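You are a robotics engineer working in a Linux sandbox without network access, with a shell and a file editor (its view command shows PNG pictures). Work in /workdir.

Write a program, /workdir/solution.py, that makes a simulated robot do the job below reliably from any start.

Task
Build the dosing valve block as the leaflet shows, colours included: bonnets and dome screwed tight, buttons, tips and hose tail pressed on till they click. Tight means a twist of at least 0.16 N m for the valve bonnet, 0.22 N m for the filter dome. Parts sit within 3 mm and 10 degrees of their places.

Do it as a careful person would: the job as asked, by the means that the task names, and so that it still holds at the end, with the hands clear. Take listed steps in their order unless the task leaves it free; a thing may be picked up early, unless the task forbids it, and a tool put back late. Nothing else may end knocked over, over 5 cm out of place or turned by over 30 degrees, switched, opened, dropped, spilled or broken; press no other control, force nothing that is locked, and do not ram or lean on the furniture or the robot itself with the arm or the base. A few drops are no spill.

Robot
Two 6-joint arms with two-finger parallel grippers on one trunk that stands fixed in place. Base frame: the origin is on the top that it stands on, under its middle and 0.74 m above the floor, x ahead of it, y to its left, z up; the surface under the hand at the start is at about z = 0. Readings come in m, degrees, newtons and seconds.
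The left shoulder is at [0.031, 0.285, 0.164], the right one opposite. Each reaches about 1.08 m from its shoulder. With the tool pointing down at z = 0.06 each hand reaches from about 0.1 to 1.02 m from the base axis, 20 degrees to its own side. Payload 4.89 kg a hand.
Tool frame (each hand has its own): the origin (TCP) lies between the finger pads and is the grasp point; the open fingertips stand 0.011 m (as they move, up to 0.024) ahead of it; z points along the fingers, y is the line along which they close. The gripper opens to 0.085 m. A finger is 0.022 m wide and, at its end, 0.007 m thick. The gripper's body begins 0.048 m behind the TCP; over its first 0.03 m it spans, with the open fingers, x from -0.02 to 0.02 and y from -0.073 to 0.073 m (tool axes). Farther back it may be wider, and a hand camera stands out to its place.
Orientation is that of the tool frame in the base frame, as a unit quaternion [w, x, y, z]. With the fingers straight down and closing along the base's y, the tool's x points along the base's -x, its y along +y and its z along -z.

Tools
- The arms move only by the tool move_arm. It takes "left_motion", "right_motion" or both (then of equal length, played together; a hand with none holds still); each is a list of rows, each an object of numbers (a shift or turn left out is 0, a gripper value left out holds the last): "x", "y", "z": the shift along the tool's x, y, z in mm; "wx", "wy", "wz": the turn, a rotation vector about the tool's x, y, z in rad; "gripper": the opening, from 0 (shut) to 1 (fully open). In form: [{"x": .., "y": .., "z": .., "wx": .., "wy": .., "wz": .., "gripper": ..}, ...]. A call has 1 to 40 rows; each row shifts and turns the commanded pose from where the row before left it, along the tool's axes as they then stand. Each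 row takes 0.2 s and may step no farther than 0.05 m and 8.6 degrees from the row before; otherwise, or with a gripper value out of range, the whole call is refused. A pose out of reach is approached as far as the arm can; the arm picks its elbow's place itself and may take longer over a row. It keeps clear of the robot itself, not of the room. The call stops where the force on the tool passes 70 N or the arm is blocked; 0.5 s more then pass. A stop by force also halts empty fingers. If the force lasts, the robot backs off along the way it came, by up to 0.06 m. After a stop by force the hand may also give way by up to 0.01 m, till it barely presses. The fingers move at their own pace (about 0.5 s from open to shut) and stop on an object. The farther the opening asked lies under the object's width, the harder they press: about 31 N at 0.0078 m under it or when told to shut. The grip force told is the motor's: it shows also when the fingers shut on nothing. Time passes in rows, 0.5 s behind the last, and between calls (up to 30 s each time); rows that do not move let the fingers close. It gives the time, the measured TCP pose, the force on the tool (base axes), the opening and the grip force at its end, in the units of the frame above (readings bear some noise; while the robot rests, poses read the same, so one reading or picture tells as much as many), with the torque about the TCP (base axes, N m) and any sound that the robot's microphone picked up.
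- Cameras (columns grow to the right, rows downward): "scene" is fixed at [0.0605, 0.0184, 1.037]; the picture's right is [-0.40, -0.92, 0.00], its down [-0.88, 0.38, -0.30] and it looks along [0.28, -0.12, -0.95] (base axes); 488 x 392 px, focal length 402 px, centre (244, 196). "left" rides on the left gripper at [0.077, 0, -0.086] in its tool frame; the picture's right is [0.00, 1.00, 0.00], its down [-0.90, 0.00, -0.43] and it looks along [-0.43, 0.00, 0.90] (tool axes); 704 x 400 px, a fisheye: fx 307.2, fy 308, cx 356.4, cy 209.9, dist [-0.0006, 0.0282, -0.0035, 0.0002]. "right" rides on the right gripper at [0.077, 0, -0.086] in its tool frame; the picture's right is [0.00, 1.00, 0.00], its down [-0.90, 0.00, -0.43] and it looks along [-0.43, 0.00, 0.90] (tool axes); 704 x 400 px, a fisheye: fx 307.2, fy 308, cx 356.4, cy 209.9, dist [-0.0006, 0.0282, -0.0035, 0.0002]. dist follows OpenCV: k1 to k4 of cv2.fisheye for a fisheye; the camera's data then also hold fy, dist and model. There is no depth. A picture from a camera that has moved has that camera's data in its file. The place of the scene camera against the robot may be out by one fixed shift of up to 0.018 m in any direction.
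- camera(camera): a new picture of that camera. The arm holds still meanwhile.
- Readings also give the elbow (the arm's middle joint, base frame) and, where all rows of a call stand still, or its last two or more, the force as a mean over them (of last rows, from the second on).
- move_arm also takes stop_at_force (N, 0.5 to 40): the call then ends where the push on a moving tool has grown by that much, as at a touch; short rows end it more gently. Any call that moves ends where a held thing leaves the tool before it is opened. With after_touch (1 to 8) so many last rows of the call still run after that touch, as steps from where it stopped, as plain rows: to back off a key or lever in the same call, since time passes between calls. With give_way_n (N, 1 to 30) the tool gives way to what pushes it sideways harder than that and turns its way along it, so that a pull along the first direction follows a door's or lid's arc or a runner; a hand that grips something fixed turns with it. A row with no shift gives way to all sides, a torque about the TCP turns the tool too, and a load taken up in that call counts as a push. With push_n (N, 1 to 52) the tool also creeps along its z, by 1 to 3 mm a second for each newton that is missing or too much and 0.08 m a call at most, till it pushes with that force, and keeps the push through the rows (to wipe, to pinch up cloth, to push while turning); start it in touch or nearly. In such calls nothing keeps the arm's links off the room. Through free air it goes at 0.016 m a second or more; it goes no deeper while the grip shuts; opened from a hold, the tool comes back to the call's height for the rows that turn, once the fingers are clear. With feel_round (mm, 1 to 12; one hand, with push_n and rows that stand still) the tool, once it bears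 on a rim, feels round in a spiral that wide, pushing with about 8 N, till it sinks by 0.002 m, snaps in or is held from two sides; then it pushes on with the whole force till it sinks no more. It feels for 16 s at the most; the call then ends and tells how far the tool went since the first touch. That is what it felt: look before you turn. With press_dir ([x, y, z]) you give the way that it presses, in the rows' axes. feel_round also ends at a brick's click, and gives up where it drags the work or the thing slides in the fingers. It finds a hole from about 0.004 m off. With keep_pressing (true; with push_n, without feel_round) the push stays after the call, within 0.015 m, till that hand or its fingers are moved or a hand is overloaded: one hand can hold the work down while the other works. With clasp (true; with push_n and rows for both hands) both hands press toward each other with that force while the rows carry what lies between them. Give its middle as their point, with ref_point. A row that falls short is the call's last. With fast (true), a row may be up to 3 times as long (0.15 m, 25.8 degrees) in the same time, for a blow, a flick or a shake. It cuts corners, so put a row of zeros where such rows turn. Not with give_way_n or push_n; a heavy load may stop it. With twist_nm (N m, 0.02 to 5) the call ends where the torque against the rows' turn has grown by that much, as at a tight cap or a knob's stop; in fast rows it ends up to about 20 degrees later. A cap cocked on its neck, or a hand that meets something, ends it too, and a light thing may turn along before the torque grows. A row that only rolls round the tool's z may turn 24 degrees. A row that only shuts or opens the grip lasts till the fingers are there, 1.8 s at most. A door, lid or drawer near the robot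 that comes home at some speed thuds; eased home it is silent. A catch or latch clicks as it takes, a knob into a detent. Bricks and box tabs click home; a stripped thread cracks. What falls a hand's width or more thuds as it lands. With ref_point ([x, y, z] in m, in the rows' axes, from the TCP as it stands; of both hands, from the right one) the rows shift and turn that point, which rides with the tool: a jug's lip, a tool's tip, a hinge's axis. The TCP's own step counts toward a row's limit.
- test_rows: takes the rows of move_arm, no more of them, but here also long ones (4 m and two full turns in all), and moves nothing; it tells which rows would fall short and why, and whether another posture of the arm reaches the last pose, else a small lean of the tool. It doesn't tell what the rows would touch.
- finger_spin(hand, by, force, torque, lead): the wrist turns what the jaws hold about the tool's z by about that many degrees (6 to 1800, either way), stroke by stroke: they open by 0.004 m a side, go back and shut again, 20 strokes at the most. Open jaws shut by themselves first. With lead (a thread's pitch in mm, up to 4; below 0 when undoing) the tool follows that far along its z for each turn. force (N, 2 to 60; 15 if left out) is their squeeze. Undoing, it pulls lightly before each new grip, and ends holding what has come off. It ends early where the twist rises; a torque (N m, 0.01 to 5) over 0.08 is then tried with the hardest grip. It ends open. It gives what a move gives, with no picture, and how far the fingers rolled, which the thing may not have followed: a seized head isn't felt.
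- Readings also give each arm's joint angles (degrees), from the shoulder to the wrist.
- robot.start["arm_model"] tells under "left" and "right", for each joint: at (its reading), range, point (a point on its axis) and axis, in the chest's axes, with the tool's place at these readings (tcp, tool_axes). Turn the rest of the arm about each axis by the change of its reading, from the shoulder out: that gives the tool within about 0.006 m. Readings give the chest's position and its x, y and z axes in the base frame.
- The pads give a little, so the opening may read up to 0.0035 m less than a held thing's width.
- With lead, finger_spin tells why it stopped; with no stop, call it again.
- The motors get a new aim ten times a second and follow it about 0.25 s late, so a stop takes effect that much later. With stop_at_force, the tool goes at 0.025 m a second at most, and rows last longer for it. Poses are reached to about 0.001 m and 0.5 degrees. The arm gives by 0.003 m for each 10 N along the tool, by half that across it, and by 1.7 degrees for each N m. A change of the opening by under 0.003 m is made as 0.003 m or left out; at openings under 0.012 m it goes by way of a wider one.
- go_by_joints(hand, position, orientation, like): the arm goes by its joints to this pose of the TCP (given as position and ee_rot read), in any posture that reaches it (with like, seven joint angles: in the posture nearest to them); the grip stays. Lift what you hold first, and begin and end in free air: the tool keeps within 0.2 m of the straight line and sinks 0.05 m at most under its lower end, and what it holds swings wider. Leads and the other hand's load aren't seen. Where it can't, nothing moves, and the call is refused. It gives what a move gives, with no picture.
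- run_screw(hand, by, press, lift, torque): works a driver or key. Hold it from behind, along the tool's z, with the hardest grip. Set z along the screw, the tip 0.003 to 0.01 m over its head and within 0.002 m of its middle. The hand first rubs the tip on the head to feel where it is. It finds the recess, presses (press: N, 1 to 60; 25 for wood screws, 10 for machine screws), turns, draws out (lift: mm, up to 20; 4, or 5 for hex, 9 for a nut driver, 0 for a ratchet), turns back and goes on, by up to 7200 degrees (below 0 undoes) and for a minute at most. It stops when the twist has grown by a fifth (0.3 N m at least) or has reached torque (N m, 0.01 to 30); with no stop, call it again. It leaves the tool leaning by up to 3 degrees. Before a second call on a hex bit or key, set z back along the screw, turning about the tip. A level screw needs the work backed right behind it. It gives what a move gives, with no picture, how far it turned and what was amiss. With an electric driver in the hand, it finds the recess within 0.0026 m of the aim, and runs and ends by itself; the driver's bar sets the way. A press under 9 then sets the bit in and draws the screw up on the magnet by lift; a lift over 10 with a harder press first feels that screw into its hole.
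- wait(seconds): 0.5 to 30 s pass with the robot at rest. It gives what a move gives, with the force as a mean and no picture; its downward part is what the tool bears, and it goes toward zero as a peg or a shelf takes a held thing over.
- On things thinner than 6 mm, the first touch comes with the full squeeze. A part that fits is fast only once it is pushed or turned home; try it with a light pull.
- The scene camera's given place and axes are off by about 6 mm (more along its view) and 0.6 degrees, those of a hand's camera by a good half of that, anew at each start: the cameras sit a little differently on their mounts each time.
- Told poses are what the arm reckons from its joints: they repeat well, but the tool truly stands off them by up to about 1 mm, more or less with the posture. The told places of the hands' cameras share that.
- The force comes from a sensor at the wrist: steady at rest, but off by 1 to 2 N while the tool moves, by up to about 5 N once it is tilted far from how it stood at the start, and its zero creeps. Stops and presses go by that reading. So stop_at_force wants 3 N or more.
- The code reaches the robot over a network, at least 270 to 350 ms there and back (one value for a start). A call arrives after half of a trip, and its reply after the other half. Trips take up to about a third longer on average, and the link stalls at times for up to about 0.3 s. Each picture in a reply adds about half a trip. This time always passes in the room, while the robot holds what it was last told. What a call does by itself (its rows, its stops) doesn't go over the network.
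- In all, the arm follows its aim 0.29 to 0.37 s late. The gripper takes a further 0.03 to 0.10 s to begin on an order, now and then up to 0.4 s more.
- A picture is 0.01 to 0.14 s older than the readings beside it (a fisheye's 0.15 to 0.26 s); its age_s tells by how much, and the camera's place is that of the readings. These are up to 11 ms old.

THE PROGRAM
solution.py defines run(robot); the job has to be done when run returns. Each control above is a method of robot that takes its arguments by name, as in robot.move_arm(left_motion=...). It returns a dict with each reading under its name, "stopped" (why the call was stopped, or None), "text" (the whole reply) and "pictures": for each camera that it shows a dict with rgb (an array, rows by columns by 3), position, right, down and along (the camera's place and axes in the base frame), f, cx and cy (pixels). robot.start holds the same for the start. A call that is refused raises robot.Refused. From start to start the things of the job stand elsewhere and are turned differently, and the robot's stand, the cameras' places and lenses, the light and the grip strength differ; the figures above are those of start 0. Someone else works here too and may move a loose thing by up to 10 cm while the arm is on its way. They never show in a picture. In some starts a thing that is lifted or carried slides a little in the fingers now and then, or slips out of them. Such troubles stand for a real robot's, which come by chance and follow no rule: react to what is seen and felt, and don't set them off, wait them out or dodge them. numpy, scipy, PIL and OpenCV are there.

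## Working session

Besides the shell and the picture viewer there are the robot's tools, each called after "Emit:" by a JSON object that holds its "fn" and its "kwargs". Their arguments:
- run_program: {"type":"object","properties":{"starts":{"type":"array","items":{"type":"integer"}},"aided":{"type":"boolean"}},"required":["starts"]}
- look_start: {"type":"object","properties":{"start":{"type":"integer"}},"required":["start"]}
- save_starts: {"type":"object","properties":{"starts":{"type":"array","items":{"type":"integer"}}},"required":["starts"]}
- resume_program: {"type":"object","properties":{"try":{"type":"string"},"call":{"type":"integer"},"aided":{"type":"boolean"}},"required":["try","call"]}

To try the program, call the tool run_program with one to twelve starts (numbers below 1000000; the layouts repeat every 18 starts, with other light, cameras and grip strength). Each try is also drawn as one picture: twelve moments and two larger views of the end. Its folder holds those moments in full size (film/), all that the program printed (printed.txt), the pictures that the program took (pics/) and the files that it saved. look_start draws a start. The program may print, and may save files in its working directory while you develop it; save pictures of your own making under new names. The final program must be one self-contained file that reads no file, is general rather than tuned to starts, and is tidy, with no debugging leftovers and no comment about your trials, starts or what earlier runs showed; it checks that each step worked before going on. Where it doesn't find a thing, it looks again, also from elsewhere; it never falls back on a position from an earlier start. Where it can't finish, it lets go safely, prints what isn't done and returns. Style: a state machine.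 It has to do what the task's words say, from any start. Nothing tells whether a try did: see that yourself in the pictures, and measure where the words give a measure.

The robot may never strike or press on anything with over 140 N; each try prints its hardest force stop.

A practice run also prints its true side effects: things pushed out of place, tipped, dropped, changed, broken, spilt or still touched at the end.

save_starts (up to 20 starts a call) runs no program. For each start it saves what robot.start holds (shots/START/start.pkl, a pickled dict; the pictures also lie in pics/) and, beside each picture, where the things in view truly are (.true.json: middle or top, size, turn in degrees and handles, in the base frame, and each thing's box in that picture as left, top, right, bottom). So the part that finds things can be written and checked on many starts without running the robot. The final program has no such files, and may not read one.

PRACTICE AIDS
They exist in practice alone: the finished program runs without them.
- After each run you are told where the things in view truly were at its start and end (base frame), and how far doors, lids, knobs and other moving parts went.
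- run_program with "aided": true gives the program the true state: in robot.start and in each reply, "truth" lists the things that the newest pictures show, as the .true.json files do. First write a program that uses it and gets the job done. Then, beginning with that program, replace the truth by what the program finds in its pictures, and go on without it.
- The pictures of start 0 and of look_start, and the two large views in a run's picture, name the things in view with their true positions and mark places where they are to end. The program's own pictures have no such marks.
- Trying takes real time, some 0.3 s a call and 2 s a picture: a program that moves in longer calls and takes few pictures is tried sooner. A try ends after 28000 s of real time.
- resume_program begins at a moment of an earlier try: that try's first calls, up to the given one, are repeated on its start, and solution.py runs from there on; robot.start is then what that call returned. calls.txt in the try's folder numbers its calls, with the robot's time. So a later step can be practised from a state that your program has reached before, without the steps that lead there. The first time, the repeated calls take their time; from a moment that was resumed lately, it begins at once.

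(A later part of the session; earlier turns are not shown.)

```bash
cd /workdir && cat src/g_finding.py src/h_steps.py
```

```text
# ---------------------------------------------------------------- finding the parts

SURE, LIKELY, DOUBTFUL = 0.8, 0.5, 0.3      # scores of a match
LYING = {"stem": (98, 70), "nozzle": (90, 78), "hose tail": (90, 104), "gasket": ()}
RAISED = {"gasket": (0, 7), "tip": (0, 2)}       # by their stands
REVERSIBLE = ("spring", "gasket")


def resting(shape, point, axis):
    """The shape with this axis, lying or standing on the given point."""
    r, z = shape.corners.T
    drop = (r * np.hypot(axis[0], axis[1]) - (z - shape.height / 2) * axis[2]).max()
    return Thing(shape, point + drop * UP, axis)


def axes_at(leans, apart):
    return [about_z(heading) @ about_y(lean)[:, 2] for lean in leans for heading in range(0, 360, apart)]


def lying_axes(shape):
    """The ways in which a shape can lie: on its head, level, or with one end of it on the ground."""
    return [-UP, *axes_at(LYING.get(shape.name, (90,)), 15)]


def disc(radius, step):
    points = lattice(*[np.arange(-radius, radius + 0.1, step)] * 2, [0], 0)[:, :3]
    return points[np.linalg.norm(points, axis=1) <= radius]


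def beats(match, other):
    """Whether one of two matches of the same part is the better. The clear dome can pass for a bonnet."""
    if match.shape is DOME and other.shape is BONNET:
        return match.score > DOUBTFUL and np.linalg.norm(match.centre - other.centre) < 8
    return other.shape is match.shape and match.score >= other.score and match.overlaps(other)


class Finder:
    """Finds parts in a set of pictures, in which the given solids may hide them."""

    def __init__(self, bench, views, screens=()):
        self.bench, self.views, self.screens = bench, views, screens

    def shown(self, view, points):
        shown = view.sees(points) & self.bench.in_sight(view.eye, points)
        if self.screens and shown.any():
            rays = unit(view.eye - points)
            for screen in self.screens:
                ahead = ((screen.centre - points) * rays).sum(axis=1, keepdims=True)
                near = np.linalg.norm(points + np.maximum(ahead, 0) * rays - screen.centre, axis=1) < screen.shape.reach
                along = np.maximum(ahead[near] + screen.shape.reach * np.linspace(-1, 1, 25), 1.5)
                walk = points[near, None] + along[..., None] * rays[near, None]
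                shown[near] &= screen.distance(walk).min(axis=1) > -0.2
        return shown

    def around(self, point):
        """A finder with the three pictures that show a point best."""
        points = point + np.vstack([12 * np.eye(3), -12 * np.eye(3)[:2]])
        views = [view for view in self.views if (view.sees(points) & self.bench.in_sight(view.eye, points)).mean() > 0.6]
        return Finder(self.bench, sorted(views, key=lambda view: np.linalg.norm(view.eye - point))[:3], self.screens)

    def rate(self, thing, shifts):
        """How well the pictures bear out a thing's outline and paints, for each shifted copy of it."""
        total, weights = np.zeros(len(shifts)), 0.0
        for view in self.views:
            edges, tangents, faces, paints = thing.seen_from(view.eye)
            on_edge, on_face = np.split(self.shown(view, np.vstack([edges, faces])), [len(edges)])
            if on_edge.sum() < 8 or not on_face.any():
                continue
            thin = max(1, on_edge.sum() // 45) if len(shifts) > 1 else 1
            outline = view.support(edges[on_edge][::thin], tangents[on_edge][::thin], shifts)
            pixels, paints = view.project(faces[on_face][::thin] + shifts[:, None]), paints[on_face][::thin]
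            colour = sum(view.read(paint, pixels[:, paints == paint]).sum(axis=1) for paint in set(paints)) / len(paints)
            total += on_edge.mean() * outline * ramp(colour, 0.25, 0.9)
            weights += on_edge.mean()
        return total / max(weights, 0.5 * len(self.views), 0.5) / thing.shape.par

    def slid(self, thing, shifts=np.zeros((1, 3))):
        """The thing, shifted by the best of the given shifts."""
        scores = self.rate(thing, shifts)
        return replace(thing, centre=thing.centre + shifts[scores.argmax()], score=float(scores.max()))

    def edges_of(self, thing, reach):
        """For each piece of a thing's outline in each picture: where it is, and what View.find_edges tells."""
        pieces = [(np.zeros((0, 3)), np.zeros(0), np.zeros(0, bool), np.zeros((0, 3)))]
        for view in self.views:
            edges, tangents, _, _ = thing.seen_from(view.eye)
            seen = self.shown(view, edges)
            if seen.any():
                pieces.append((edges[seen], *view.find_edges(edges[seen], tangents[seen], reach)))
        return [np.concatenate(column) for column in zip(*pieces)]

    def snugness(self, thing):
        """The share of a thing's outline that lies right on an edge of the pictures."""
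        _, offsets, found, _ = self.edges_of(thing, 2)
        return (found * np.exp(-(offsets / 0.7) ** 2)).sum() / (len(found) + 5)

    def refine(self, thing, spread, axes=np.eye(3)):
        """Moves a thing onto the pictures' edges; spread says how far it may shift along and turn about the axes."""
        strayed = np.zeros(6)
        for reach in (4, 3, 2, 2):
            points, offsets, found, slopes = self.edges_of(thing, reach)
            slopes = np.hstack([slopes @ axes, np.radians(np.cross(points - thing.centre, slopes)) @ axes])
            # The errors along an outline hang together, so a picture counts as a few readings only.
            trust = min(1, np.sqrt((20 * len(self.views) + 1) / (found.sum() + 1)))
            step = robust_step(slopes[found], offsets[found], max(0.5, reach / 4), trust * np.array(spread), strayed)
            strayed += step
            thing = replace(thing, centre=thing.centre + axes @ step[:3], axis=rotation(axes @ step[3:]) @ thing.axis)
        return self.slid(thing)

    def settle(self, thing):
        """Refines a guess; a thing stands straight unless leaning fits it clearly better."""
        free = self.refine(thing, [6, 6, 2, 10, 10, 10])
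        if abs(free.axis[2]) < 0.98:
            return free
        straight = self.refine(replace(free, axis=np.sign(free.axis[2]) * UP), [6, 6, 1, 0.01, 0.01, 0.01])
        return free if free.score > straight.score + 0.06 else straight

    def search(self, shape, point, axes, radius, tries=3):
        """The best match of a shape near a point, resting with one of the given axes; None if there is none."""
        finder = self.around(point)
        if not finder.views:
            return None
        shifts = disc(radius, np.linalg.norm(finder.views[0].eye - point) / 125)
        grounds = self.bench.ground(point + shifts)
        guesses = [finder.slid(resting(shape, np.append(point[:2], ground + raised), axis), shifts[grounds == ground])
                   for ground, axis in product(set(grounds), axes)
                   for raised in (RAISED.get(shape.name, (0,)) if axis[2] > 0.9 else (0,))]
        guesses = sorted(guesses, key=lambda guess: -guess.score)[:tries]
        return max((finder.settle(guess) for guess in guesses if guess.score > 0.25),
                   key=lambda match: match.score, default=None)

    def tidied(self, thing):
        """The thing, no lower than the ground lets it be, and right side up if that is all the same."""
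        if thing.shape.name in REVERSIBLE and thing.lean > 90:
            thing = thing.flipped()
        lowest = resting(thing.shape, np.append(thing.centre[:2], self.bench.ground(thing.centre)), thing.axis).centre
        return replace(thing, centre=lowest) if 0 < lowest[2] - thing.centre[2] < 3 else thing

    def examine(self, shape, point, radius):
        """The best match of a shape that rests near a point in any way, with its two ends told apart."""
        match = self.search(shape, point, [UP, *lying_axes(shape), *axes_at((35, 72), 20)], radius, tries=6)
        if match and shape.name not in REVERSIBLE:
            ways = [match]
            for _ in range(3):
                ways.append(self.settle(self.slid(ways[-1].flipped(), np.outer(np.arange(-4, 4.1, 0.5), match.axis))))
            match = max(ways, key=lambda way: self.snugness(way) + way.score - 0.3 * (way.lean > 130))
        return match and self.tidied(match)

    def follow(self, thing):
        """Where a resting thing is now, if it has moved by a few millimetres at most."""
        spread = [2, 2, 0.3, 0.01, 0.01, 0.01 if thing.lean < 1 else 5]
        return max((self.refine(start, spread) for start in (thing, self.slid(thing, disc(6, 0.8)))),
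                   key=lambda match: match.score - 0.03 * np.linalg.norm(match.centre - thing.centre))

    def in_hand(self, thing, tool_R, was_up):
        """Where a held thing sits between the pads: about as it was taken, or where it has slid down to.

        was_up is the direction that pointed up when it was taken.
        """
        swing = 0.01 if thing.shape is SPRING else 1        # its coils would pass for the ends of a leaning spring
        shifts = np.vstack([np.outer(np.arange(-14, 5, 0.8), unit(up)) for up in (UP, UP + was_up, was_up)])
        turned = [replace(thing, axis=rotation(angle * swing * tool_R[:, 1]) @ thing.axis) for angle in range(-24, 25, 6)]
        swung = max((self.slid(guess, shifts) for guess in turned), key=lambda guess: guess.score)
        matches = [(self.refine(thing, [1, 0.3, 0.5, 0.5, swing, 0.5], tool_R), 0),
                   (self.refine(self.slid(thing, shifts), [1, 0.3, 1, 0.5, swing, 0.5], tool_R), 0.25),
                   (self.refine(swung, [2, 0.3, 2, 0.5, 6 * swing, 0.5], tool_R), 0.6)]
        return max(matches, key=lambda match: match[0].score + 2 * self.snugness(match[0]) - match[1])[0]

    def in_place(self, step):
        """The part of a step as it sits in or over its place; None if it isn't there."""
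        rises = np.arange(-2, step.rim - step.home + 2, 0.5)
        home = step.thing(self.bench.block, step.home)
        seen = self.refine(self.slid(home, np.outer(rises, UP)), [0.3, 0.6, 3, 3, 3, 0.01])
        if step.shape is GASKET:
            seen = max(seen, *self.askew(home, step.rim), key=lambda match: match.score + self.snugness(match))
        return seen if seen.score > DOUBTFUL else None

    def askew(self, ring, rim):
        """Matches of a ring that hangs on the rim of its boss, with its low side swung out."""
        out, rise = (a.ravel() for a in np.mgrid[0:14:1.5, rim - 9:rim + 2:1.5])
        guesses = [self.slid(replace(ring, axis=axis), np.outer(out, level(heading_of(axis))) + np.outer(rise, UP))
                   for axis in axes_at((10, 20, 30, 40), 15)]
        return [self.refine(guess, [2, 2, 2, 6, 6, 6]) for guess in sorted(guesses, key=lambda guess: -guess.score)[:4]]

    def block_now(self):
        """The block as the pictures show it, if they bear that out; else as it was known."""
        block = self.bench.block
        marks = self.refine(Landmarks(LANDMARKS[0][0], block.origin, block.R[:, 0]), [1, 1, 0.01, 0.01, 0.01, 0.2])
        return marks.block if self.snugness(marks) > 0.4 else block

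    def survey(self, wanted, known, mirages=()):
        """Looks for the wanted shapes all over the pictures, keeping off the things already known."""
        plan = Plan(self.views, lambda points: self.bench.ground(points) + 11, self.bench.in_sight)
        free, clutter = self.bench.open_ground(plan.points), plan.clutter()
        matches = []
        for upright, shape in product((True, False), sorted(wanted, key=lambda shape: shape.paint in GREYS)):
            likely = cv2.GaussianBlur(plan.paint(shape.paint), (0, 0), shape.radius / 2 / plan.STEP)
            if shape.paint in GREYS:
                likely = clutter * (0.7 + likely) * (upright | (self.bench.stands.away > 6))
                for thing in known + [match for match in matches if match.score > SURE]:
                    likely *= thing.distance(plan.points) > 8
            radius = max(14, (0.7 if shape.paint in GREYS else 0.4) * shape.height)
            for spot in plan.peaks(likely * free, 0.06, 0.7 * shape.radius + 10, 50 if upright else 20):
                sure = [match for match in matches if match.score > SURE]
                if not upright and sum(match.shape is shape for match in sure) >= wanted[shape]:
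                    break
                if any(thing.distance(spot) < (8 if thing.shape is shape else 0) for thing in known + sure):
                    continue
                match = self.search(shape, spot, [UP] if upright else lying_axes(shape), radius)
                if match and self.bench.open_ground(match.centre) and not any(map(match.overlaps, known)):
                    matches = [other for other in matches if not beats(match, other)]
                    matches += [] if any(beats(other, match) for other in matches) else [match]
        return self.ranked(matches, wanted, mirages)

    def ranked(self, matches, wanted, mirages):
        """As many of the best matches as wanted, and the runners-up of those that aren't sure."""
        def promise(match):
            rare = self.bench.ground(match.centre) > self.bench.table + MAT_HEIGHT + 1      # on the block
            refuted = any(mirage.shape is match.shape and mirage.overlaps(match) for mirage in mirages)
            snug = min(1, self.around(match.centre).snugness(match) / 0.45)
            return match.score * snug * (1 - match.lean / 500) * 0.6 ** (int(rare) + refuted)

        found, spares = [], []
        for match in sorted(matches, key=promise, reverse=True):
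            rivals = [thing.score for thing in found if thing.shape is match.shape]
            if match.score > DOUBTFUL and not any(map(match.overlaps, found)):
                if len(rivals) < wanted[match.shape]:
                    found.append(self.tidied(match))
                elif min(rivals) < SURE:
                    spares.append(self.tidied(match))
        return found, spares


# ---------------------------------------------------------------- the leaflet's steps

@dataclass(frozen=True)
class Step:
    """Where a part goes on the block. The heights are those of its foot over the block's top."""
    shape: Shape
    x: float
    y: float
    rim: float          # where it meets what it goes into or over
    caught: float       # from where on it can be let go
    home: float         # where it ends
    push: float = 0.0       # N, with which it is pushed there
    clicks: bool = False
    torque: float = 0.0     # N m, for a part that is screwed on

    def __str__(self):
        colour = f"{self.shape.paint} " if self.shape.name in ("stem", "button", "nozzle", "tip") else ""
        column = {LEFT: "left", MIDDLE: "middle", RIGHT: "right"}[self.y]
        return f"{colour}{self.shape.name} ({column})"

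    @property
    def place(self):
        return self.x, self.y

    def thing(self, block, foot):
        return Thing(self.shape, block.point(self.x, self.y, foot + self.shape.height / 2), UP, 1.0)


VALVES = {MIDDLE: ("blue", "white", "yellow"), RIGHT: ("red", "black", "purple")}
STEPS = [
    Step(GASKET, 0, LEFT, 18, 18.5, 0),
    *(Step(SEAT, 0, y, 16, 12.5, 10, push=6) for y in VALVES),
    Step(FILTER, 0, LEFT, 18, 13, 10, push=6),
    *(Step(STEMS[paints[0]], 0, y, 24, 8, 0, push=5) for y, paints in VALVES.items()),
    *(Step(SPRING, 0, y, 72, 45, 30) for y in VALVES),
    Step(DOME, 0, LEFT, 52, 13, 5.5, torque=0.3),
    *(Step(BONNET, 0, y, 72, 10, 2, torque=0.22) for y in VALVES),
    *(Step(BUTTONS[paints[0]], 0, y, 72, 68.5, 63.5, push=14, clicks=True) for y, paints in VALVES.items()),
    *(Step(NOZZLES[paints[1]], FRONT, y, 0, -8, -17, push=8) for y, paints in VALVES.items()),
    Step(TAIL, FRONT, LEFT, 0, -7, -12, push=16, clicks=True),
    *(Step(TIPS[paints[2]], FRONT, y, 18, 15, 8.5, push=15, clicks=True) for y, paints in VALVES.items())]


@dataclass(frozen=True)
class Hold:
    """How the jaws take a shape. The heights are counted along its axis."""
    width: float        # what they close on
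    low: float          # the stretch that has this width
    high: float
    height: float       # the point that they aim at
    depth: float        # how far the fingertips reach past it
    squeeze: float = 0.0    # the opening asked
    beside: float = 0.0     # how far off the axis they close

    def bears_out(self, gap):
        """Whether the shut jaws read as they do on the part."""
        return max(self.squeeze + 1.2, self.width - 4) < gap < self.width + 2


HOLDS = {"gasket": Hold(9.4, 0, 5, 2.5, 0.9, squeeze=6, beside=16.7),
         "seat": Hold(21.8, 1.5, 14, 11, 3, squeeze=16.5),
         "filter": Hold(20, 0, 42, 31, 6),
         "stem": Hold(7.8, 29, 70, 54, 7),
         "spring": Hold(14.2, 0, 20, 13, 5),
         "dome": Hold(38.6, 11, 56, 38, 7),
         "bonnet": Hold(39.4, 0, 50, 38, 7),
         "button": Hold(25.8, 0, 11, 8, 4),
         "nozzle": Hold(21.8, 17, 35, 27, 5),
         "hose tail": Hold(11.6, 24, 45, 35, 7),
         "tip": Hold(13.4, 10, 22, 16.3, 3.5)}
TOPPLING = ("stem", "hose tail", "tip")     # can't be stood on the mat
```

```bash
cd /workdir && cat src/i_planning.py
```

```text
# ---------------------------------------------------------------- planning

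TOUCH = 0.7             # the least room that a planned pose leaves
HOVER = 45.0            # over a grasp
CLEAR = 22.0            # of a held part over the rim that it is to pass
TALLEST = 92.0          # what a loose part may reach over the table
SHOVE = 25.0
HEADINGS = np.arange(-210, 211, 15)


def raised(arm, pose, height):
    """The pose at another height, drawn back along the fingers if the arm's own shoulder is there."""
    for back in (0, 25, 50, 75):
        over = pose.at_height(height).shifted(back * np.sign(pose.tilt) * level(pose.heading))
        limbs = arm_balls(arm.side, over)
        if limbs is not None and gap_between(carried(finger_balls(FULL_GAP / 2), over), limbs[-8:]) > 38:
            return over
    return pose.at_height(height)


@dataclass
class Grasp:
    arm: Arm
    pose: Pose          # where the jaws close
    hold: Hold
    opening: float      # with which they come down
    held: Thing         # the part in the tool's frame
    goal: Pose = None   # where the part is let go
    staged: bool = False    # whether that is a spot on the mat, from where it is taken anew

    @property
    def width(self):
        return self.hold.width

    @property
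    def by_the_ends(self):
        return abs(self.held.axis[1]) > 0.7

    @property
    def slant(self):
        """The tilt of the tool at which the part is upright."""
        return float(np.degrees(np.arctan2(self.held.axis[0], -self.held.axis[2])))

    @property
    def rights(self):
        """Whether the arm can tilt the part upright."""
        return not self.by_the_ends and -62 < self.slant < 72

    def pose_for(self, centre, heading, tilt):
        """The tool pose that brings the part's middle to a point."""
        pose = Pose(centre, heading, tilt)
        return pose.shifted(-pose.R @ self.held.centre)


class Planner:
    """Chooses poses and ways that keep the arms off the bench, the given things and each other.

    shake adds that much chance to the costs, so that a new try differs from the last.
    """

    def __init__(self, bench, arms, things, shake=0.0):
        self.bench, self.arms, self.things = bench, arms, things
        self.centres = np.array([thing.centre for thing in things]).reshape(-1, 1, 3)
        self.reaches = np.array([thing.shape.reach for thing in things])
        self.resting = {arm: arm_balls(arm.side, arm.rest) for arm in arms}
        self.shake, self.dice = shake, np.random.default_rng(int(shake))

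    def room(self, arm, pose, gap, held=None):
        """The least distance of the hand and what it holds from anything, less a margin for the bulk."""
        limbs = arm_balls(arm.side, pose)
        if limbs is None or arm.bars(pose):
            return -np.inf
        hand = [finger_balls(round(min(gap, FULL_GAP), 1)), HAND_BODY + [0, 0, 0, 5]] + ([held.balls()] if held else [])
        hand = carried(np.vstack(hand), pose)
        balls = np.vstack([hand, limbs[:-8] + [0, 0, 0, 10]])
        points, radii = balls[:, :3], balls[:, 3]
        near = (np.linalg.norm(points - self.centres, axis=-1) - radii).min(axis=1) - self.reaches < 15
        solids = self.bench.solids + [thing for thing, is_near in zip(self.things, near) if is_near]
        other = next(balls for owner, balls in self.resting.items() if owner is not arm)
        return min(gap_between(limbs, other) - 30, gap_between(hand, np.vstack([limbs[-8:], other[-8:]])) - 14,
                   *((solid.distance(points) - radii).min() for solid in solids))

    def finger_room(self, pose, gap, *solids):
        """The least distance of the fingers from the things and from the given solids."""
        balls = carried(finger_balls(round(gap, 1)), pose)
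        near = [thing for thing in self.things if np.linalg.norm(thing.centre - pose.p) < 110]
        return min(((solid.distance(balls[:, :3]) - balls[:, 3]).min() for solid in (*near, *solids)), default=np.inf)

    def route(self, arm, goal, gap, held=None):
        """The stops of a free way up, across and down to a pose; None if there is none."""
        if arm.bars(goal):
            return None
        start, hub = arm.pose, Pose(np.array([330.0, 170 * arm.side, 0]))
        height = max(start.p[2], goal.p[2])
        if np.linalg.norm((goal.p - start.p)[:2]) > 40:
            hang = np.linalg.norm(held.centre) + held.shape.reach if held else 0
            height = max(height, self.bench.table + TALLEST + max(hang, fingertip(0)))
        for margin in (10, 3):
            for via in ([], [replace(start, tilt=0), replace(goal, tilt=0)], [hub]):
                for lift in (0, 20, 45, 80, 130):
                    stops = [raised(arm, pose, height + lift) for pose in (start, *via, goal)]
                    poses = stops[:1] + [pose for a, b in zip(stops, stops[1:]) for pose in eased(a, b, 16)]
                    if all(self.room(arm, pose, gap, held) > margin for pose in poses):
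                        return stops + [goal]
        return None

    def viewpoints(self, arm, thing, direction):
        """Free poses from which the camera sees a thing from about this direction, the best first."""
        options = []
        for heading, tilt in product(HEADINGS[::2], (-25, -12, 0, 14, 28, 45, 62)):
            pose = Pose(thing.centre, heading, tilt)
            miss = angle_between(pose.R @ arm.camera.told_R[:, 2], -direction)
            cost = miss + 0.05 * abs(heading - arm.pose.heading) + 0.04 * abs(heading) + 0.05 * abs(tilt)
            options += [(cost + 0.3 * more, pose.shifted(pose.R @ [-6, 0, -24 - thing.shape.reach - more]))
                        for more in (0, 25, 60, 110)]
        for _, pose in sorted(options, key=lambda option: option[0]):
            eye = pose.p + pose.R @ arm.camera.told_p
            if (self.bench.in_sight(eye, thing.centre)
                    and all(self.room(arm, pose.shifted(rise * UP), FULL_GAP) > 6 for rise in (0, 25))):
                yield pose

    def grasps(self, thing, choices, cost_of):
        """The free ones of the given ways to take a thing, the best first; cost_of may rule one out by None."""
        queue = [(cost + self.shake * self.dice.random(), k, 0, grasp) for k, (cost, grasp) in enumerate(choices)]
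        heapq.heapify(queue)
        whole = Planner(self.bench, self.arms, self.things + [thing])
        while queue:
            cost, k, stage, grasp = heapq.heappop(queue)
            if stage == 2:
                yield grasp
                continue
            more = self.cost_of_room(grasp, whole) if stage else cost_of(grasp)
            if more is not None:
                heapq.heappush(queue, (cost + more, k, stage + 1, grasp))

    def cost_of_room(self, grasp, whole):
        """None where the hand can't come down, shut and lift; whole is a planner that also knows the part."""
        arm, pose = grasp.arm, grasp.pose
        if not all(whole.room(arm, pose.shifted(rise * UP), grasp.opening) > TOUCH for rise in (0, 15, HOVER)):
            return None
        shut = self.finger_room(pose, grasp.width)
        if (shut < 1.5 or whole.room(arm, pose, grasp.width + 3) < -0.5
                or self.room(arm, raised(arm, pose, 190), grasp.opening) < 20):
            return None
        return 12 * sum([shut < 4, *(self.room(arm, pose, grasp.opening + wider) < TOUCH for wider in (3, 6))])

    def above_ground(self, pose, width):
        """The pose, raised so far that the fingertips clear the ground."""
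        corners = carried(lattice([-11, 11], [-width / 2 - 3, width / 2 + 3], [fingertip(width)], 0), pose)[:, :3]
        return pose.shifted(max(0, (self.bench.ground(corners) + TOUCH + 0.2 - corners[:, 2]).max()) * UP)

    def ways_across(self, thing):
        """Poses at which the pads close on enough of a thing's sides, each with its cost."""
        hold = HOLDS[thing.shape.name]
        plumb = abs(thing.axis[2]) > 0.99
        headings = HEADINGS if plumb else heading_of(thing.axis) + np.arange(-360, 361, 180)
        tilts = (0, 12, -12, 25, -25, 40, 55, -45, 65) if plumb else range(-60, 71, 5)
        if thing.shape is GASKET and thing.at(0)[2] - self.bench.ground(thing.centre) > 3:
            # Its wall is taken between the rails on which it lies.
            headings = self.bench.block.heading + np.array([-105, -90, -75, 75, 90, 105])
        shifts = [(0, 0), (3, 0), (6, 0)] if plumb else list(product(np.arange(-12, 13, 2.0), (0, 3)))
        band = np.array([thing.at(height) for height in np.arange(hold.low + 0.25, hold.high, 0.5)])
        tip = fingertip(hold.width)
        for heading, tilt in product(headings[abs(headings) < 235], tilts):
            aimed = Pose(thing.at(hold.height), heading, tilt)
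            R = aimed.R
            aimed = self.above_ground(aimed.shifted(R @ [0, hold.beside, hold.depth - tip]), hold.width)
            for slide, rise in shifts:
                pose = aimed.shifted(slide * thing.axis + rise * UP)
                x, _, z = ((band - pose.p) @ R).T
                contact = 0.5 * ((abs(x) < 10) & (z < tip - 0.8)).sum()
                if contact >= min(4.5, 0.5 * (hold.high - hold.low)):
                    cost = 2.5 * max(0, 10 - contact) + (2 if plumb else 0.4) * abs(slide) + 2 * rise
                    yield cost, pose, hold, thing.held_at(pose)

    def ways_along(self, thing):
        """Poses at which the pads close on the ends of a lying thing, each with its cost."""
        shape = thing.shape
        hold = Hold(shape.height, 0, shape.height, shape.height / 2, 0)
        headings = heading_of(thing.axis) + np.arange(-270, 271, 180)
        for heading, tilt, depth in product(headings[abs(headings) < 235], range(-40, 41, 10), (0.8, 0.3, -0.2)):
            pose = Pose(thing.centre, heading, tilt)
            pose = self.above_ground(pose.shifted(pose.R[:, 2] * (depth * shape.radius - fingertip(hold.width))), hold.width)
            held = thing.held_at(pose)
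            past = fingertip(hold.width) - held.centre[2]
            if past + shape.sections[[0, -1], 0].min() > 5 and abs(held.centre[0]) < 8:
                yield 80 - 20 * past / shape.radius, pose, hold, held

    def choices(self, thing):
        """The conceivable ways to take a thing, each with its cost."""
        ways = list(self.ways_across(thing))
        if thing.shape.name in REVERSIBLE and thing.lean > 30:
            ways += self.ways_across(thing.flipped())
        elif 80 < thing.lean < 100:
            ways += self.ways_along(thing)
        return [(cost + 0.08 * abs(pose.heading) + 4 * (12 - spare) + 10 * arm.parked
                 + 0.1 * max(0, -arm.side * (pose.p[1] + 30)), Grasp(arm, pose, hold, hold.width + spare, held))
                for (cost, pose, hold, held), arm, spare in product(ways, self.arms, (12, 7))]

    def cost_to_right(self, grasp):
        if not grasp.rights:
            return None
        tilt, slant = grasp.pose.tilt, grasp.slant
        return abs(tilt) if abs(slant - tilt) < 10 else ((tilt - 15) ** 2 + (slant - 10) ** 2) / 100

    def cost_to_fit(self, grasp, step):
        """None where the fingers are in the way, or where a part to be screwed isn't held along the tool."""
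        if not grasp.rights or (step.torque and abs(grasp.slant) > 13):
            return None
        pose = grasp.pose_for(step.thing(self.bench.block, step.caught).centre, 0, grasp.slant)
        if self.finger_room(pose, grasp.width, self.bench.steps[-1], *self.bench.bosses) < TOUCH:
            return None
        return self.cost_to_right(grasp)

    def way_in(self, grasp, step):
        """The pose at which a grasp has brought its part far enough into its place; None if there is none."""
        centre, width = step.thing(self.bench.block, step.caught).centre, grasp.width
        for heading in sorted(HEADINGS, key=lambda heading: abs(heading) + 0.3 * abs(heading - grasp.pose.heading)):
            pose = grasp.pose_for(centre, heading, grasp.slant)
            if all(self.room(grasp.arm, pose.shifted(rise * UP), gap) > TOUCH for rise, gap in (
                    (0, width), (0, width + 8), (20, width + 8), (step.rim - step.caught + 50, width))):
                return pose
        return None

    def free_spots(self, near):
        """Points on the mat with room around them."""
        x, y = np.meshgrid(np.arange(-200.0, 51, 10), np.arange(-360.0, 361, 10))
        points = self.bench.block.point(x.ravel(), y.ravel(), MAT_HEIGHT - BLOCK_HEIGHT)
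        solids = [*self.bench.steps[1:], *self.bench.fixtures, self.bench.stands, self.bench.bystanders, *self.things]
        room = np.min([solid.distance(points + 10 * UP) for solid in solids], axis=0)
        costs = np.where(room > 34, np.linalg.norm(points - near, axis=1) - 8 * np.minimum(room, 55), np.inf)
        while np.isfinite(costs.min()):
            spot = points[costs.argmin()]
            yield spot
            costs[np.linalg.norm(points - spot, axis=1) < 50] = np.inf

    def ways_down(self, grasp, upright):
        """Poses that stand or lay the held part on the mat, each with the part as it then rests."""
        tilt = grasp.slant
        if not upright:
            tilt = grasp.pose.tilt if grasp.by_the_ends else min(wrap(tilt + np.array([-90, 90])), key=abs)
        headings = sorted(HEADINGS[::2], key=lambda heading: abs(heading - grasp.pose.heading) + 0.5 * abs(heading))
        for spot in islice(self.free_spots(grasp.pose.p), 6):
            for heading in headings:
                rested = resting(grasp.held.shape, spot, Pose(spot, heading, tilt).R @ grasp.held.axis)
                pose = grasp.pose_for(rested.centre, heading, tilt)
                if all(self.room(grasp.arm, pose.shifted((rise + 1.5) * UP), grasp.width + wider) > TOUCH
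                       for rise, wider in ((0, 0), (0, 10), (HOVER + 40, 10))):
                    yield pose, rested
                    if upright:
                        break

    def plan(self, thing, step, regrasps=2):
        """A grasp that fits the thing, or else sets it down so that it can be fitted; None if there is none."""
        choices = self.choices(thing)
        for grasp in islice(self.grasps(thing, choices, lambda grasp: self.cost_to_fit(grasp, step)), 20):
            goal = self.way_in(grasp, step)
            if goal:
                return replace(grasp, goal=goal)
        for more, upright in product(range(regrasps), (True, False)):
            if upright and thing.shape.name in TOPPLING or not upright and step.torque and not more:
                continue
            cost_of = self.cost_to_right if upright else lambda grasp: 0.5 * abs(grasp.pose.tilt)
            ways = ((grasp, *way) for grasp in islice(self.grasps(thing, choices, cost_of), 20)
                    for way in self.ways_down(grasp, upright))
            for grasp, goal, rested in islice(ways, 4 if more or upright else 14):
                if self.plan(rested, step, more):
                    return replace(grasp, goal=goal, staged=True)
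        return None

    def shoves(self, thing):
        """Ways to push a thing into the open with shut fingers, the best first: the arm, from where and to where."""
        bench, options = self.bench, []
        foot = np.append(thing.centre[:2], bench.ground(thing.centre))
        solids = [*(step for step in bench.steps if step.distance(step.centre * [1, 1, 0] + (foot[2] + 1) * UP) < 0),
                  *bench.fixtures, bench.stands, bench.bystanders, *self.things]
        for heading in heading_of(thing.axis) + np.arange(0, 360, 30):
            path = thing.centre + np.outer(np.arange(10, SHOVE + 1, 5), level(heading))
            room = np.min([solid.distance(path) for solid in solids], axis=0)
            if room.min() > thing.shape.radius:
                lengthwise = abs(level(heading) @ thing.axis)
                off_shoulder = min(np.linalg.norm(path[-1, :2] - SHOULDER[:2] * [1, side]) for side in (1, -1))
                gain = min(room[-1], 45) + 25 * lengthwise + 2.5 * min(off_shoulder, 260)
                options.append((self.shake * self.dice.random() - gain, heading))
        for (_, heading), arm in product(sorted(options), self.arms):
            way = level(heading)
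            for tilt, turn, rise in product((0, 30, 50), sorted(HEADINGS[::2], key=abs)[:7], (1, 5, 9.5)):
                pose = Pose(foot, turn, tilt)
                pose = self.above_ground(pose.shifted(-fingertip(0) * pose.R[:, 2]), 0).shifted(rise * UP)
                poses = [pose.shifted(along * way) for along in np.arange(-thing.shape.reach - 26, 0, 3)]
                depths = np.array([(balls[:, 3] - thing.distance(balls[:, :3])).max()
                                   for balls in (carried(finger_balls(0), pose) for pose in poses)])
                if depths[0] < -3 and depths.max() > 3:
                    touch = poses[np.argmax(depths > 0)]
                    start, end = touch.shifted(-9 * way), touch.shifted(SHOVE * way)
                    passed = [start.shifted(HOVER * UP), start, *eased(start, end, 8), end.shifted(HOVER * UP)]
                    if all(self.room(arm, pose, 0) > TOUCH for pose in passed):
                        yield arm, start, end
                        break
```

```bash
cd /workdir && cat src/j_job.py
```

```text
# ---------------------------------------------------------------- the job

# Poses (x, y on the arm's own side, z, tilt) from which an arm sees its half of the table.
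SWEEP = [(450, 330, 210, -12), (380, 330, 200, 10), (290, 330, 190, 28),
         (290, 110, 190, 28), (380, 110, 200, 10), (450, 110, 210, -12)]
SWEEP_SHIFTS = [(0, 0, 0), (-20, 70, 10), (0, -70, 20)]
# Poses (x, y, z from the block's origin, heading, tilt) from which a camera is calibrated.
CALIBRATION = [(35, 0, 87, 0, -20), (-10, 0, 77, 0, 0), (-65, 0, 67, 0, 25),
               (-35, 35, 67, -80, 45), (-35, -35, 67, 80, 45)]
OVER_RIM, PAST_RIM = 23.0, 33.5     # openings that bring the fingertips over a boss's rim, and past it
PATIENCE = 20           # setbacks in one step


class Job:
    """The state machine. Each state is a method that returns the next one; None ends the job.

    After survey, each step of the leaflet goes through
        choose > (inspect) > plan > approach > pick > carry > aim > insert > (screw or press) > check
    and finish > report end the job. Where that doesn't run straight:
        a part that isn't where it was, or has left the jaws:  (lost >) search > choose
        one that the jaws can't get round:                     plan > shove > inspect
        one that can't be fitted as it is held:                (put_aside > carry >) aim > set_down > inspect
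        one that doesn't sit right:                            check > press, unhook, tamp or plan
    """

    def __init__(self, robot):
        self.robot = robot
        self.arms = [Arm(robot, "right"), Arm(robot, "left")]
        self.arm = self.arms[0]     # the one at work; the other is parked
        self.bench = None
        self.done = set()           # of the steps
        self.tries = Counter()      # in this step, by kind
        self.loose = []             # the parts on the bench, but for the one that is worked on
        self.hunches = []           # weak matches, to be looked at if a part is missing
        self.mirages = []           # matches that a closer look didn't bear out
        self.part = self.grasp = self.last_seen = None
        self.fast = False           # whether the part has clicked home or is screwed tight

    def run(self):
        state = self.survey
        while state:
            try:
                state = state()
            except self.robot.Refused as refusal:
                print("Refused:", refusal)
                self.arm.adopt()
                state = self.report if state == self.finish else self.finish

    # ------------------------------------------------------------ what the states share

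    @property
    def to_do(self):
        return [step for step in STEPS if step not in self.done]

    @property
    def step(self):
        return self.to_do[0]

    @property
    def fitted(self):
        return [step.thing(self.bench.block, step.home) for step in STEPS if step in self.done]

    @property
    def holding(self):
        return self.grasp is not None and self.grasp.hold.bears_out(self.arm.gap)

    @property
    def held(self):
        return self.grasp.held.carried_by(self.arm)

    def foot(self, thing):
        """The height of a thing's foot over the block's top."""
        return thing.at(0)[2] - self.bench.block.origin[2]

    def missing(self):
        """How many of each shape are still needed and not known to lie anywhere."""
        return Counter(step.shape for step in self.to_do) - Counter(thing.shape for thing in self.loose)

    def planner(self, *more):
        things = self.loose + self.fitted + [thing for thing in more if thing]
        return Planner(self.bench, self.arms, things, shake=6.0 * self.tries["setback"])

    def finder(self, views, *more):
        screens = [thing for thing in (*self.loose, *self.fitted, *more) if thing.score > LIKELY]
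        return Finder(self.bench, views, screens)

    def setback(self, state):
        self.tries["setback"] += 1
        return state if self.tries["setback"] < PATIENCE else self.finish

    def way_to(self, goal, gap, held=None):
        """The stops of a free way to a pose that the arm can follow; None if there is none."""
        for _ in range(4):
            stops = self.planner(self.part).route(self.arm, goal, gap, held)
            if not stops or self.arm.reaches(*stops):
                return stops
        return None

    def travel(self, goal, gap=FULL_GAP):
        """Takes the empty hand to a pose by a free way; tells whether it got there."""
        stops = self.way_to(goal, max(gap, self.arm.gap))
        return bool(stops) and self.arm.move(*stops, gap=gap)

    def park(self):
        arm = self.arm
        if not arm.parked and not (self.bench and self.travel(arm.rest, arm.gap)):
            arm.move(arm.pose.at_height(max(250, arm.pose.p[2])), arm.rest)

    def use(self, arm):
        if arm is not self.arm:
            self.park()
            self.arm = arm

    def use_arm_near(self, point):
        if self.arm.side * (point[1] + 30) < -150:
            self.use(next(arm for arm in self.arms if arm is not self.arm))

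    def look_at(self, thing, directions):
        """Pictures of a thing from about the given directions."""
        views = []
        for direction in directions:
            poses = islice(self.planner(self.part).viewpoints(self.arm, thing, direction), 8)
            if any(self.travel(pose) for pose in poses):
                views.append(self.arm.look())
        return views

    def sweep(self):
        """Pictures of the whole table, from other places each time."""
        shift, views = SWEEP_SHIFTS[self.tries["sweep"] % len(SWEEP_SHIFTS)], []
        self.tries["sweep"] += 1
        for arm in sorted(self.arms, key=lambda arm: arm is not self.arm):
            self.use(arm)
            for x, y, z, tilt in SWEEP:
                pose = Pose((np.array([x, y, z], float) + shift) * [1, arm.side, 1], 0, tilt)
                if self.travel(pose, 0) if self.bench else arm.move(pose, gap=0):
                    views.append(arm.look())
        return views

    def calibrate(self, arm, block):
        """Calibrates an arm's camera; gives the block as that arm sees it, or None."""
        self.use(arm)
        poses, views = [Pose(block.point(x, y, z), heading, tilt) for x, y, z, heading, tilt in CALIBRATION], []
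        arm.move(arm.pose.at_height(max(210, arm.pose.p[2])), poses[0].at_height(210), gap=FULL_GAP)
        for pose in poses:
            arm.move(pose)
            views.append(arm.look())
        block = calibrate(arm.camera, views, block)
        if block:
            balance_white(arm.camera, views, block)
        arm.adopt()
        arm.move(poses[1], poses[1].at_height(210))
        return block

    def let_go(self):
        self.arm.grip(self.grasp.width + 8)
        self.arm.rise(HOVER + 5)
        self.grasp = None

    # ------------------------------------------------------------ states: finding

    def survey(self):
        """Calibrates both cameras on the block, and maps the bench and the parts."""
        if self.tries["sweep"] == len(SWEEP_SHIFTS):
            return self.finish
        self.arms[1].move(self.arms[1].rest)
        views = self.sweep()
        rough = find_block(views)
        blocks = {arm: rough and self.calibrate(arm, rough) for arm in reversed(self.arms)}
        block, other = (blocks[arm] for arm in self.arms)
        if not (block and other and np.linalg.norm(block.origin - other.origin) < 3.5):
            return self.survey
        for arm in self.arms:
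            arm.camera.offset = block.origin - blocks[arm].origin
            arm.adopt()
        for view in views:
            view.update()
        self.bench = Bench(block, find_leaflet([view for view in views if view.eye[0] > 300], block))
        self.bench.find_props(views)
        self.loose, self.hunches = Finder(self.bench, views).survey(self.missing(), [])
        self.tries.clear()
        return self.choose

    def choose(self):
        """Takes up the part for the next step."""
        if not self.to_do:
            return self.finish
        candidates = [thing for thing in self.loose if thing.shape is self.step.shape]
        if not candidates:
            return self.search
        self.part = max(candidates, key=lambda thing: min(thing.score, SURE) - thing.lean / 500)
        self.loose.remove(self.part)
        return self.plan if self.part.score > SURE and self.part.lean < 1 else self.inspect

    def inspect(self):
        """Looks at the part from close by and from several sides."""
        part = self.part
        self.use_arm_near(part.centre)
        front = self.bench.block.heading + 180
        if 25 < part.lean < 155:
            ends = [sign * level(heading_of(part.axis)) for sign in (1, -1)]
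            directions = [UP + 0.3 * level(front), *(UP + 1.1 * end for end in ends)]
        else:
            directions = [UP + 0.8 * level(front + turn) for turn in (-50, 50)]
        finder = self.finder(self.look_at(part, directions))
        self.part = seen = finder.examine(part.shape, part.centre, 30)
        if seen and seen.score > LIKELY and finder.snugness(seen) > 0.25 and not any(map(seen.overlaps, self.fitted)):
            self.loose = [thing for thing in self.loose if not (thing.overlaps(seen) and thing.score < seen.score)]
            return self.plan
        self.part, self.last_seen = None, part.centre if part.score > LIKELY else None
        self.mirages.append(part)
        return self.setback(self.choose)

    def search(self):
        """Looks for the missing parts: around where one was last, then at the hunches, and then all over."""
        self.part, known = None, self.loose + self.fitted
        if self.last_seen is not None:
            area = Thing(AREA, np.append(self.last_seen[:2], self.bench.ground(self.last_seen) + 10), UP)
            self.last_seen = None
            self.use_arm_near(area.centre)
            views = self.look_at(area, [UP + 0.5 * level(heading) for heading in (100, 180, -100)])
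            found, spares = self.finder(views).survey(self.missing(), known, self.mirages)
            self.tries["search"] += 1
            self.loose += [thing for thing in found if thing.score > (SURE if self.tries["search"] > 2 else LIKELY)]
            self.hunches = found + spares + self.hunches
            return self.choose
        for hunch in self.hunches if self.tries["hunch"] < 3 * (1 + self.tries["sweep"]) else ():
            if hunch.shape is self.step.shape and not any(map(hunch.overlaps, known + self.mirages)):
                self.tries["hunch"] += 1
                self.part = hunch
                return self.inspect
        if self.tries["sweep"] == len(SWEEP_SHIFTS):
            return self.finish
        views, self.loose = self.sweep(), []
        self.loose, self.hunches = self.finder(views).survey(self.missing(), self.fitted, self.mirages)
        return self.choose

    # ------------------------------------------------------------ states: taking

    def plan(self):
        self.grasp = self.planner().plan(self.part, self.step)
        return self.approach if self.grasp else self.setback(self.shove)

    def shove(self):
        """Pushes a part that the jaws can't get round into the open."""
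        for arm, start, end in islice(self.planner().shoves(self.part), 3):
            self.use(arm)
            if self.travel(start.shifted(HOVER * UP), 0) and arm.reaches(start, end):
                if arm.feel(start):
                    arm.feel(end, step=3)
                self.part = replace(self.part, centre=self.part.centre + (arm.p - start.p) * [0.75, 0.75, 0])
                arm.rise(HOVER)
                break
        return self.inspect

    def approach(self):
        """Brings the open jaws over the part, and makes sure that it is still there."""
        grasp, self.grasp = self.grasp, None
        self.use(grasp.arm)
        if not self.travel(grasp.pose.shifted(HOVER * UP), grasp.opening):
            return self.setback(self.plan)
        self.arm.reaches(grasp.pose, raised(self.arm, grasp.pose, 180), raised(self.arm, grasp.goal, 180), grasp.goal)
        if self.arm.bars(grasp.pose) or self.arm.bars(grasp.goal):
            return self.plan
        finder = self.finder([self.arm.look()])
        seen = finder.follow(self.part)
        if seen.score + finder.snugness(seen) < 0.55:
            return self.setback(self.inspect)
        shift, turn = seen.centre - self.part.centre, angle_between(seen.axis, self.part.axis)
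        self.part = seen
        if np.linalg.norm(shift) > 3 or turn > 6:
            return self.setback(self.plan)
        self.grasp = replace(grasp, pose=grasp.pose.shifted(shift * [1, 1, 0]))
        return self.pick

    def pick(self):
        """Takes the part; a cap that sits on its thread is undone first."""
        arm, grasp = self.arm, self.grasp
        arm.feel(grasp.pose.shifted(30 * UP), grasp.pose)
        if np.linalg.norm(arm.p - grasp.pose.p) > 1.2:
            arm.feel(grasp.pose, step=1.5)
        if arm.p[2] < grasp.pose.p[2] + 2.5:
            arm.grip(grasp.hold.squeeze)
        if not self.holding:
            self.arm.grip(grasp.opening)
            self.arm.rise(HOVER)
            self.grasp = None
            return self.setback(self.inspect)
        held = self.part.held_at(arm)
        held.centre[1] = -grasp.hold.beside
        if held.shape is GASKET:        # it centres itself on the pad inside it
            held.centre[0] = 0
        held.axis = unit(held.axis * ([0, 1, 0] if grasp.by_the_ends else [1, 0, 1]))
        if self.step.torque and self.part.overlaps(self.step.thing(self.bench.block, self.step.home)):
            arm.spin(-1800, 2 * self.step.torque)
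            arm.grip(0)
        grasp.held, self.part = held, None
        arm.rise(HOVER)
        return self.carry

    def carry(self):
        """Takes the part to over its place, or to over the spot where it is to be set down."""
        grasp, step = self.grasp, self.step
        if not self.holding:
            return self.lost
        goal = grasp.goal.shifted((CLEAR if grasp.staged else CLEAR + step.rim - step.caught) * UP)
        stops = self.way_to(goal, grasp.width, grasp.held)
        arrived = bool(stops) and self.arm.move(*stops, step=30)
        if not self.holding:
            return self.lost
        return self.aim if arrived else self.setback(self.put_aside)

    def lost(self):
        """The part has left the jaws."""
        self.last_seen, self.grasp = self.held.centre, None
        self.arm.rise(20)
        return self.setback(self.search)

    def put_aside(self):
        """Finds a spot on the mat for a held part that can't be fitted as it is held."""
        grasp, planner = replace(self.grasp, pose=self.arm.pose), self.planner()
        for upright in (True, False) if grasp.rights and grasp.held.shape.name not in TOPPLING else (False, True):
            for goal, _ in planner.ways_down(grasp, upright):
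                self.grasp = replace(grasp, goal=goal, staged=True)
                return self.carry
        return self.finish

    def set_down(self):
        arm, grasp = self.arm, self.grasp
        spot = grasp.held.carried_by(grasp.goal)
        tilt = grasp.slant if spot.lean < 45 else grasp.goal.tilt
        axis = Pose(spot.centre, grasp.goal.heading, tilt).R @ grasp.held.axis
        self.part = resting(spot.shape, np.append(spot.centre[:2], self.bench.ground(spot.centre)), axis)
        pose = grasp.pose_for(self.part.centre, grasp.goal.heading, tilt)
        if arm.feel(pose.shifted(5 * UP)):
            arm.feel(pose.shifted(-6 * UP), force=3.5, step=1.5)
        self.let_go()
        return self.inspect

    # ------------------------------------------------------------ states: fitting

    def aim(self):
        """Sees how the part sits in the jaws, and where the block is from here."""
        arm, grasp = self.arm, self.grasp
        view = arm.look()
        seen = Finder(self.bench, [view]).in_hand(self.held, arm.R, arm.R @ grasp.pose.R[2])
        if seen.score > DOUBTFUL and seen.shape is not GASKET:
            grasp.held = seen.held_at(arm)
        if grasp.staged:
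            return self.set_down
        self.bench.block = self.finder([view], replace(self.held, score=1)).block_now()
        return self.insert if grasp.rights else self.setback(self.put_aside)

    def insert(self):
        """Lowers the part into its place until it bears there."""
        arm, grasp, step = self.arm, self.grasp, self.step

        def at(foot):
            return grasp.pose_for(step.thing(self.bench.block, foot).centre, grasp.goal.heading, grasp.slant)

        def stuck():
            return self.holding and self.foot(self.held) > step.caught + 1

        arm.clicks = 0
        self.tries["insert"] += 1
        if arm.feel(at(step.rim + 12), at(step.rim + 4)):
            arm.feel(at(step.home - 2), step=2.5)
        if step.shape is GASKET:        # a fingertip has met the boss; the ring is dropped over it from here
            arm.hit(at(self.foot(self.held) + 0.3))
            self.let_go()
            return self.check
        if stuck():
            arm.feel(at(step.home - 2), force=8, step=1.5)
        if stuck() and step.shape is not SPRING:
            arm.feel_round()
        if stuck():
            arm.move(at(step.rim + CLEAR), step=10)
            return self.setback(self.aim if self.tries["insert"] % 2 else self.put_aside)
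        if self.holding and step.push and not arm.clicks:
            way = self.foot(self.held) - step.home + step.push / 2
            arm.feel(arm.pose.shifted(-way * UP), force=step.push, step=1.2)
        if self.holding and step.torque:
            return self.screw
        self.let_go()
        self.fast = arm.clicks > 0
        return self.press if step.clicks and not self.fast else self.check

    def over_gasket(self, aside, height, gap):
        """The pose with the fingertips at this height, closing along the gasket's slope, shifted to its high side."""
        uphill = heading_of(-self.part.axis)
        point = self.bench.block.point(self.step.x, self.step.y, height + fingertip(gap))
        return Pose(point + aside * level(uphill), uphill % 180 - 90)

    def unhook(self):
        """Frees a gasket that hangs on the rim of its boss: pulls its high side out, presses it flat and rubs it on."""
        arm, rim, at = self.arm, self.step.rim, self.over_gasket
        off = np.linalg.norm((self.part.centre - at(0, 0, 0).p)[:2])
        if self.travel(at(-off - 3, rim + 20, 0), 0):
            arm.feel(at(-off - 3, rim + 1, 0), step=2.5)
            arm.feel(at(6, rim + 1, 0), force=3, step=0.8)
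            arm.move(at(-3, rim + 1, 0), at(-3, rim + 14, 0), step=5)
            arm.move(at(-1, rim + 14, OVER_RIM), gap=OVER_RIM)
            arm.feel(at(0, rim - 1, OVER_RIM), force=9, step=2)
            arm.drag(at(5, 0, 0).p - at(0, 0, 0).p)
            arm.rise(35)
        return self.check

    def tamp(self):
        """Pushes the gasket down with a fingertip on either side of its boss."""
        if self.travel(self.over_gasket(0, self.step.rim + 20, PAST_RIM), PAST_RIM):
            self.arm.feel(self.over_gasket(0, GASKET.height + 1, PAST_RIM), force=10, step=2.5)
            self.arm.rise(35)
        return self.check

    def screw(self):
        """Takes the cap anew, with the hand right over its thread, and turns it until it is tight."""
        arm, step, hold = self.arm, self.step, self.grasp.hold
        height = self.foot(self.held) + hold.height - hold.depth + fingertip(hold.width)
        arm.grip(hold.width + 10)
        arm.feel(Pose(self.bench.block.point(step.x, step.y, height), arm.pose.heading))
        arm.grip(0)
        arm.push(8)
        for _ in range(4):
            arm.spin(1500, step.torque)
            self.fast = "torque asked for" in arm.stopped
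            if self.fast:
                break
        self.let_go()
        return self.check

    def press(self):
        """Presses the part home from above with shut fingers."""
        arm, step = self.arm, self.step
        top = Pose(self.bench.block.point(step.x, step.y, step.home + step.shape.height + fingertip(0)))
        self.part, arm.clicks = step.thing(self.bench.block, step.caught), 0
        self.tries["press"] += 1
        if self.travel(top.shifted(25 * UP), 0):
            arm.feel(top.shifted(-3 * UP), step=2.5)
            arm.push(28 if step.clicks else 12)
            if step.clicks and not arm.clicks and not self.fast:
                arm.push(min(36, 16 + 6 * self.tries["press"]), wiggle=2)
            arm.rise(30)
        self.fast = self.fast or arm.clicks > 0
        return self.check

    def check(self):
        """Looks whether the part sits where it should; if not, it is pressed or fitted anew."""
        step, block = self.step, self.bench.block
        self.part = place = step.thing(block, step.home)
        views = self.look_at(place, [UP + 1.1 * level(block.heading + 180 + 40 * (-1) ** k * (k > 0))
                                     for k in range(1 + 2 * bool(self.tries["check"]))])
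        self.tries["check"] += 1
        self.part = self.finder(views, *block.marks).in_place(step)
        seated = (self.part and self.foot(self.part) < step.home + 2 and self.part.lean < 6
                  and (step.shape is not GASKET or self.part.score > SURE))
        if seated and (self.fast or not step.torque and (not step.clicks or self.tries["press"] > 1)):
            self.done.add(step)
            self.part, self.fast = None, False
            self.tries.clear()
            return self.choose
        if not seated and len(views) < 2:
            return self.setback(self.check)
        if not self.part:
            self.strike_off_lost(views)
            self.last_seen = place.centre
            return self.setback(self.search)
        if step.shape is GASKET:
            high_side = self.foot(self.part) + GASKET.radius * np.sin(np.radians(self.part.lean))
            return self.setback(self.tamp if high_side < step.rim - 3 and self.part.lean < 18 else self.unhook)
        return self.setback(self.press if step.push and self.tries["press"] < 3 else self.plan)

    def strike_off_lost(self, views):
        """Takes back the steps whose parts have come out together with the missing one."""
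        for step in [step for step in STEPS[::-1] if step in self.done and step.place == self.step.place]:
            self.done.remove(step)
            if self.finder(views, *self.bench.block.marks).in_place(step):
                self.done.add(step)
                break

    def finish(self):
        """Lets go of what is held and parks the arms."""
        if self.holding:
            self.arm.feel(self.arm.pose.at_height(self.bench.table))
            self.let_go()
        self.park()
        return self.report

    def report(self):
        if self.to_do:
            print("Not done:", ", ".join(map(str, self.to_do)))


def run(robot):
    Job(robot).run()
```

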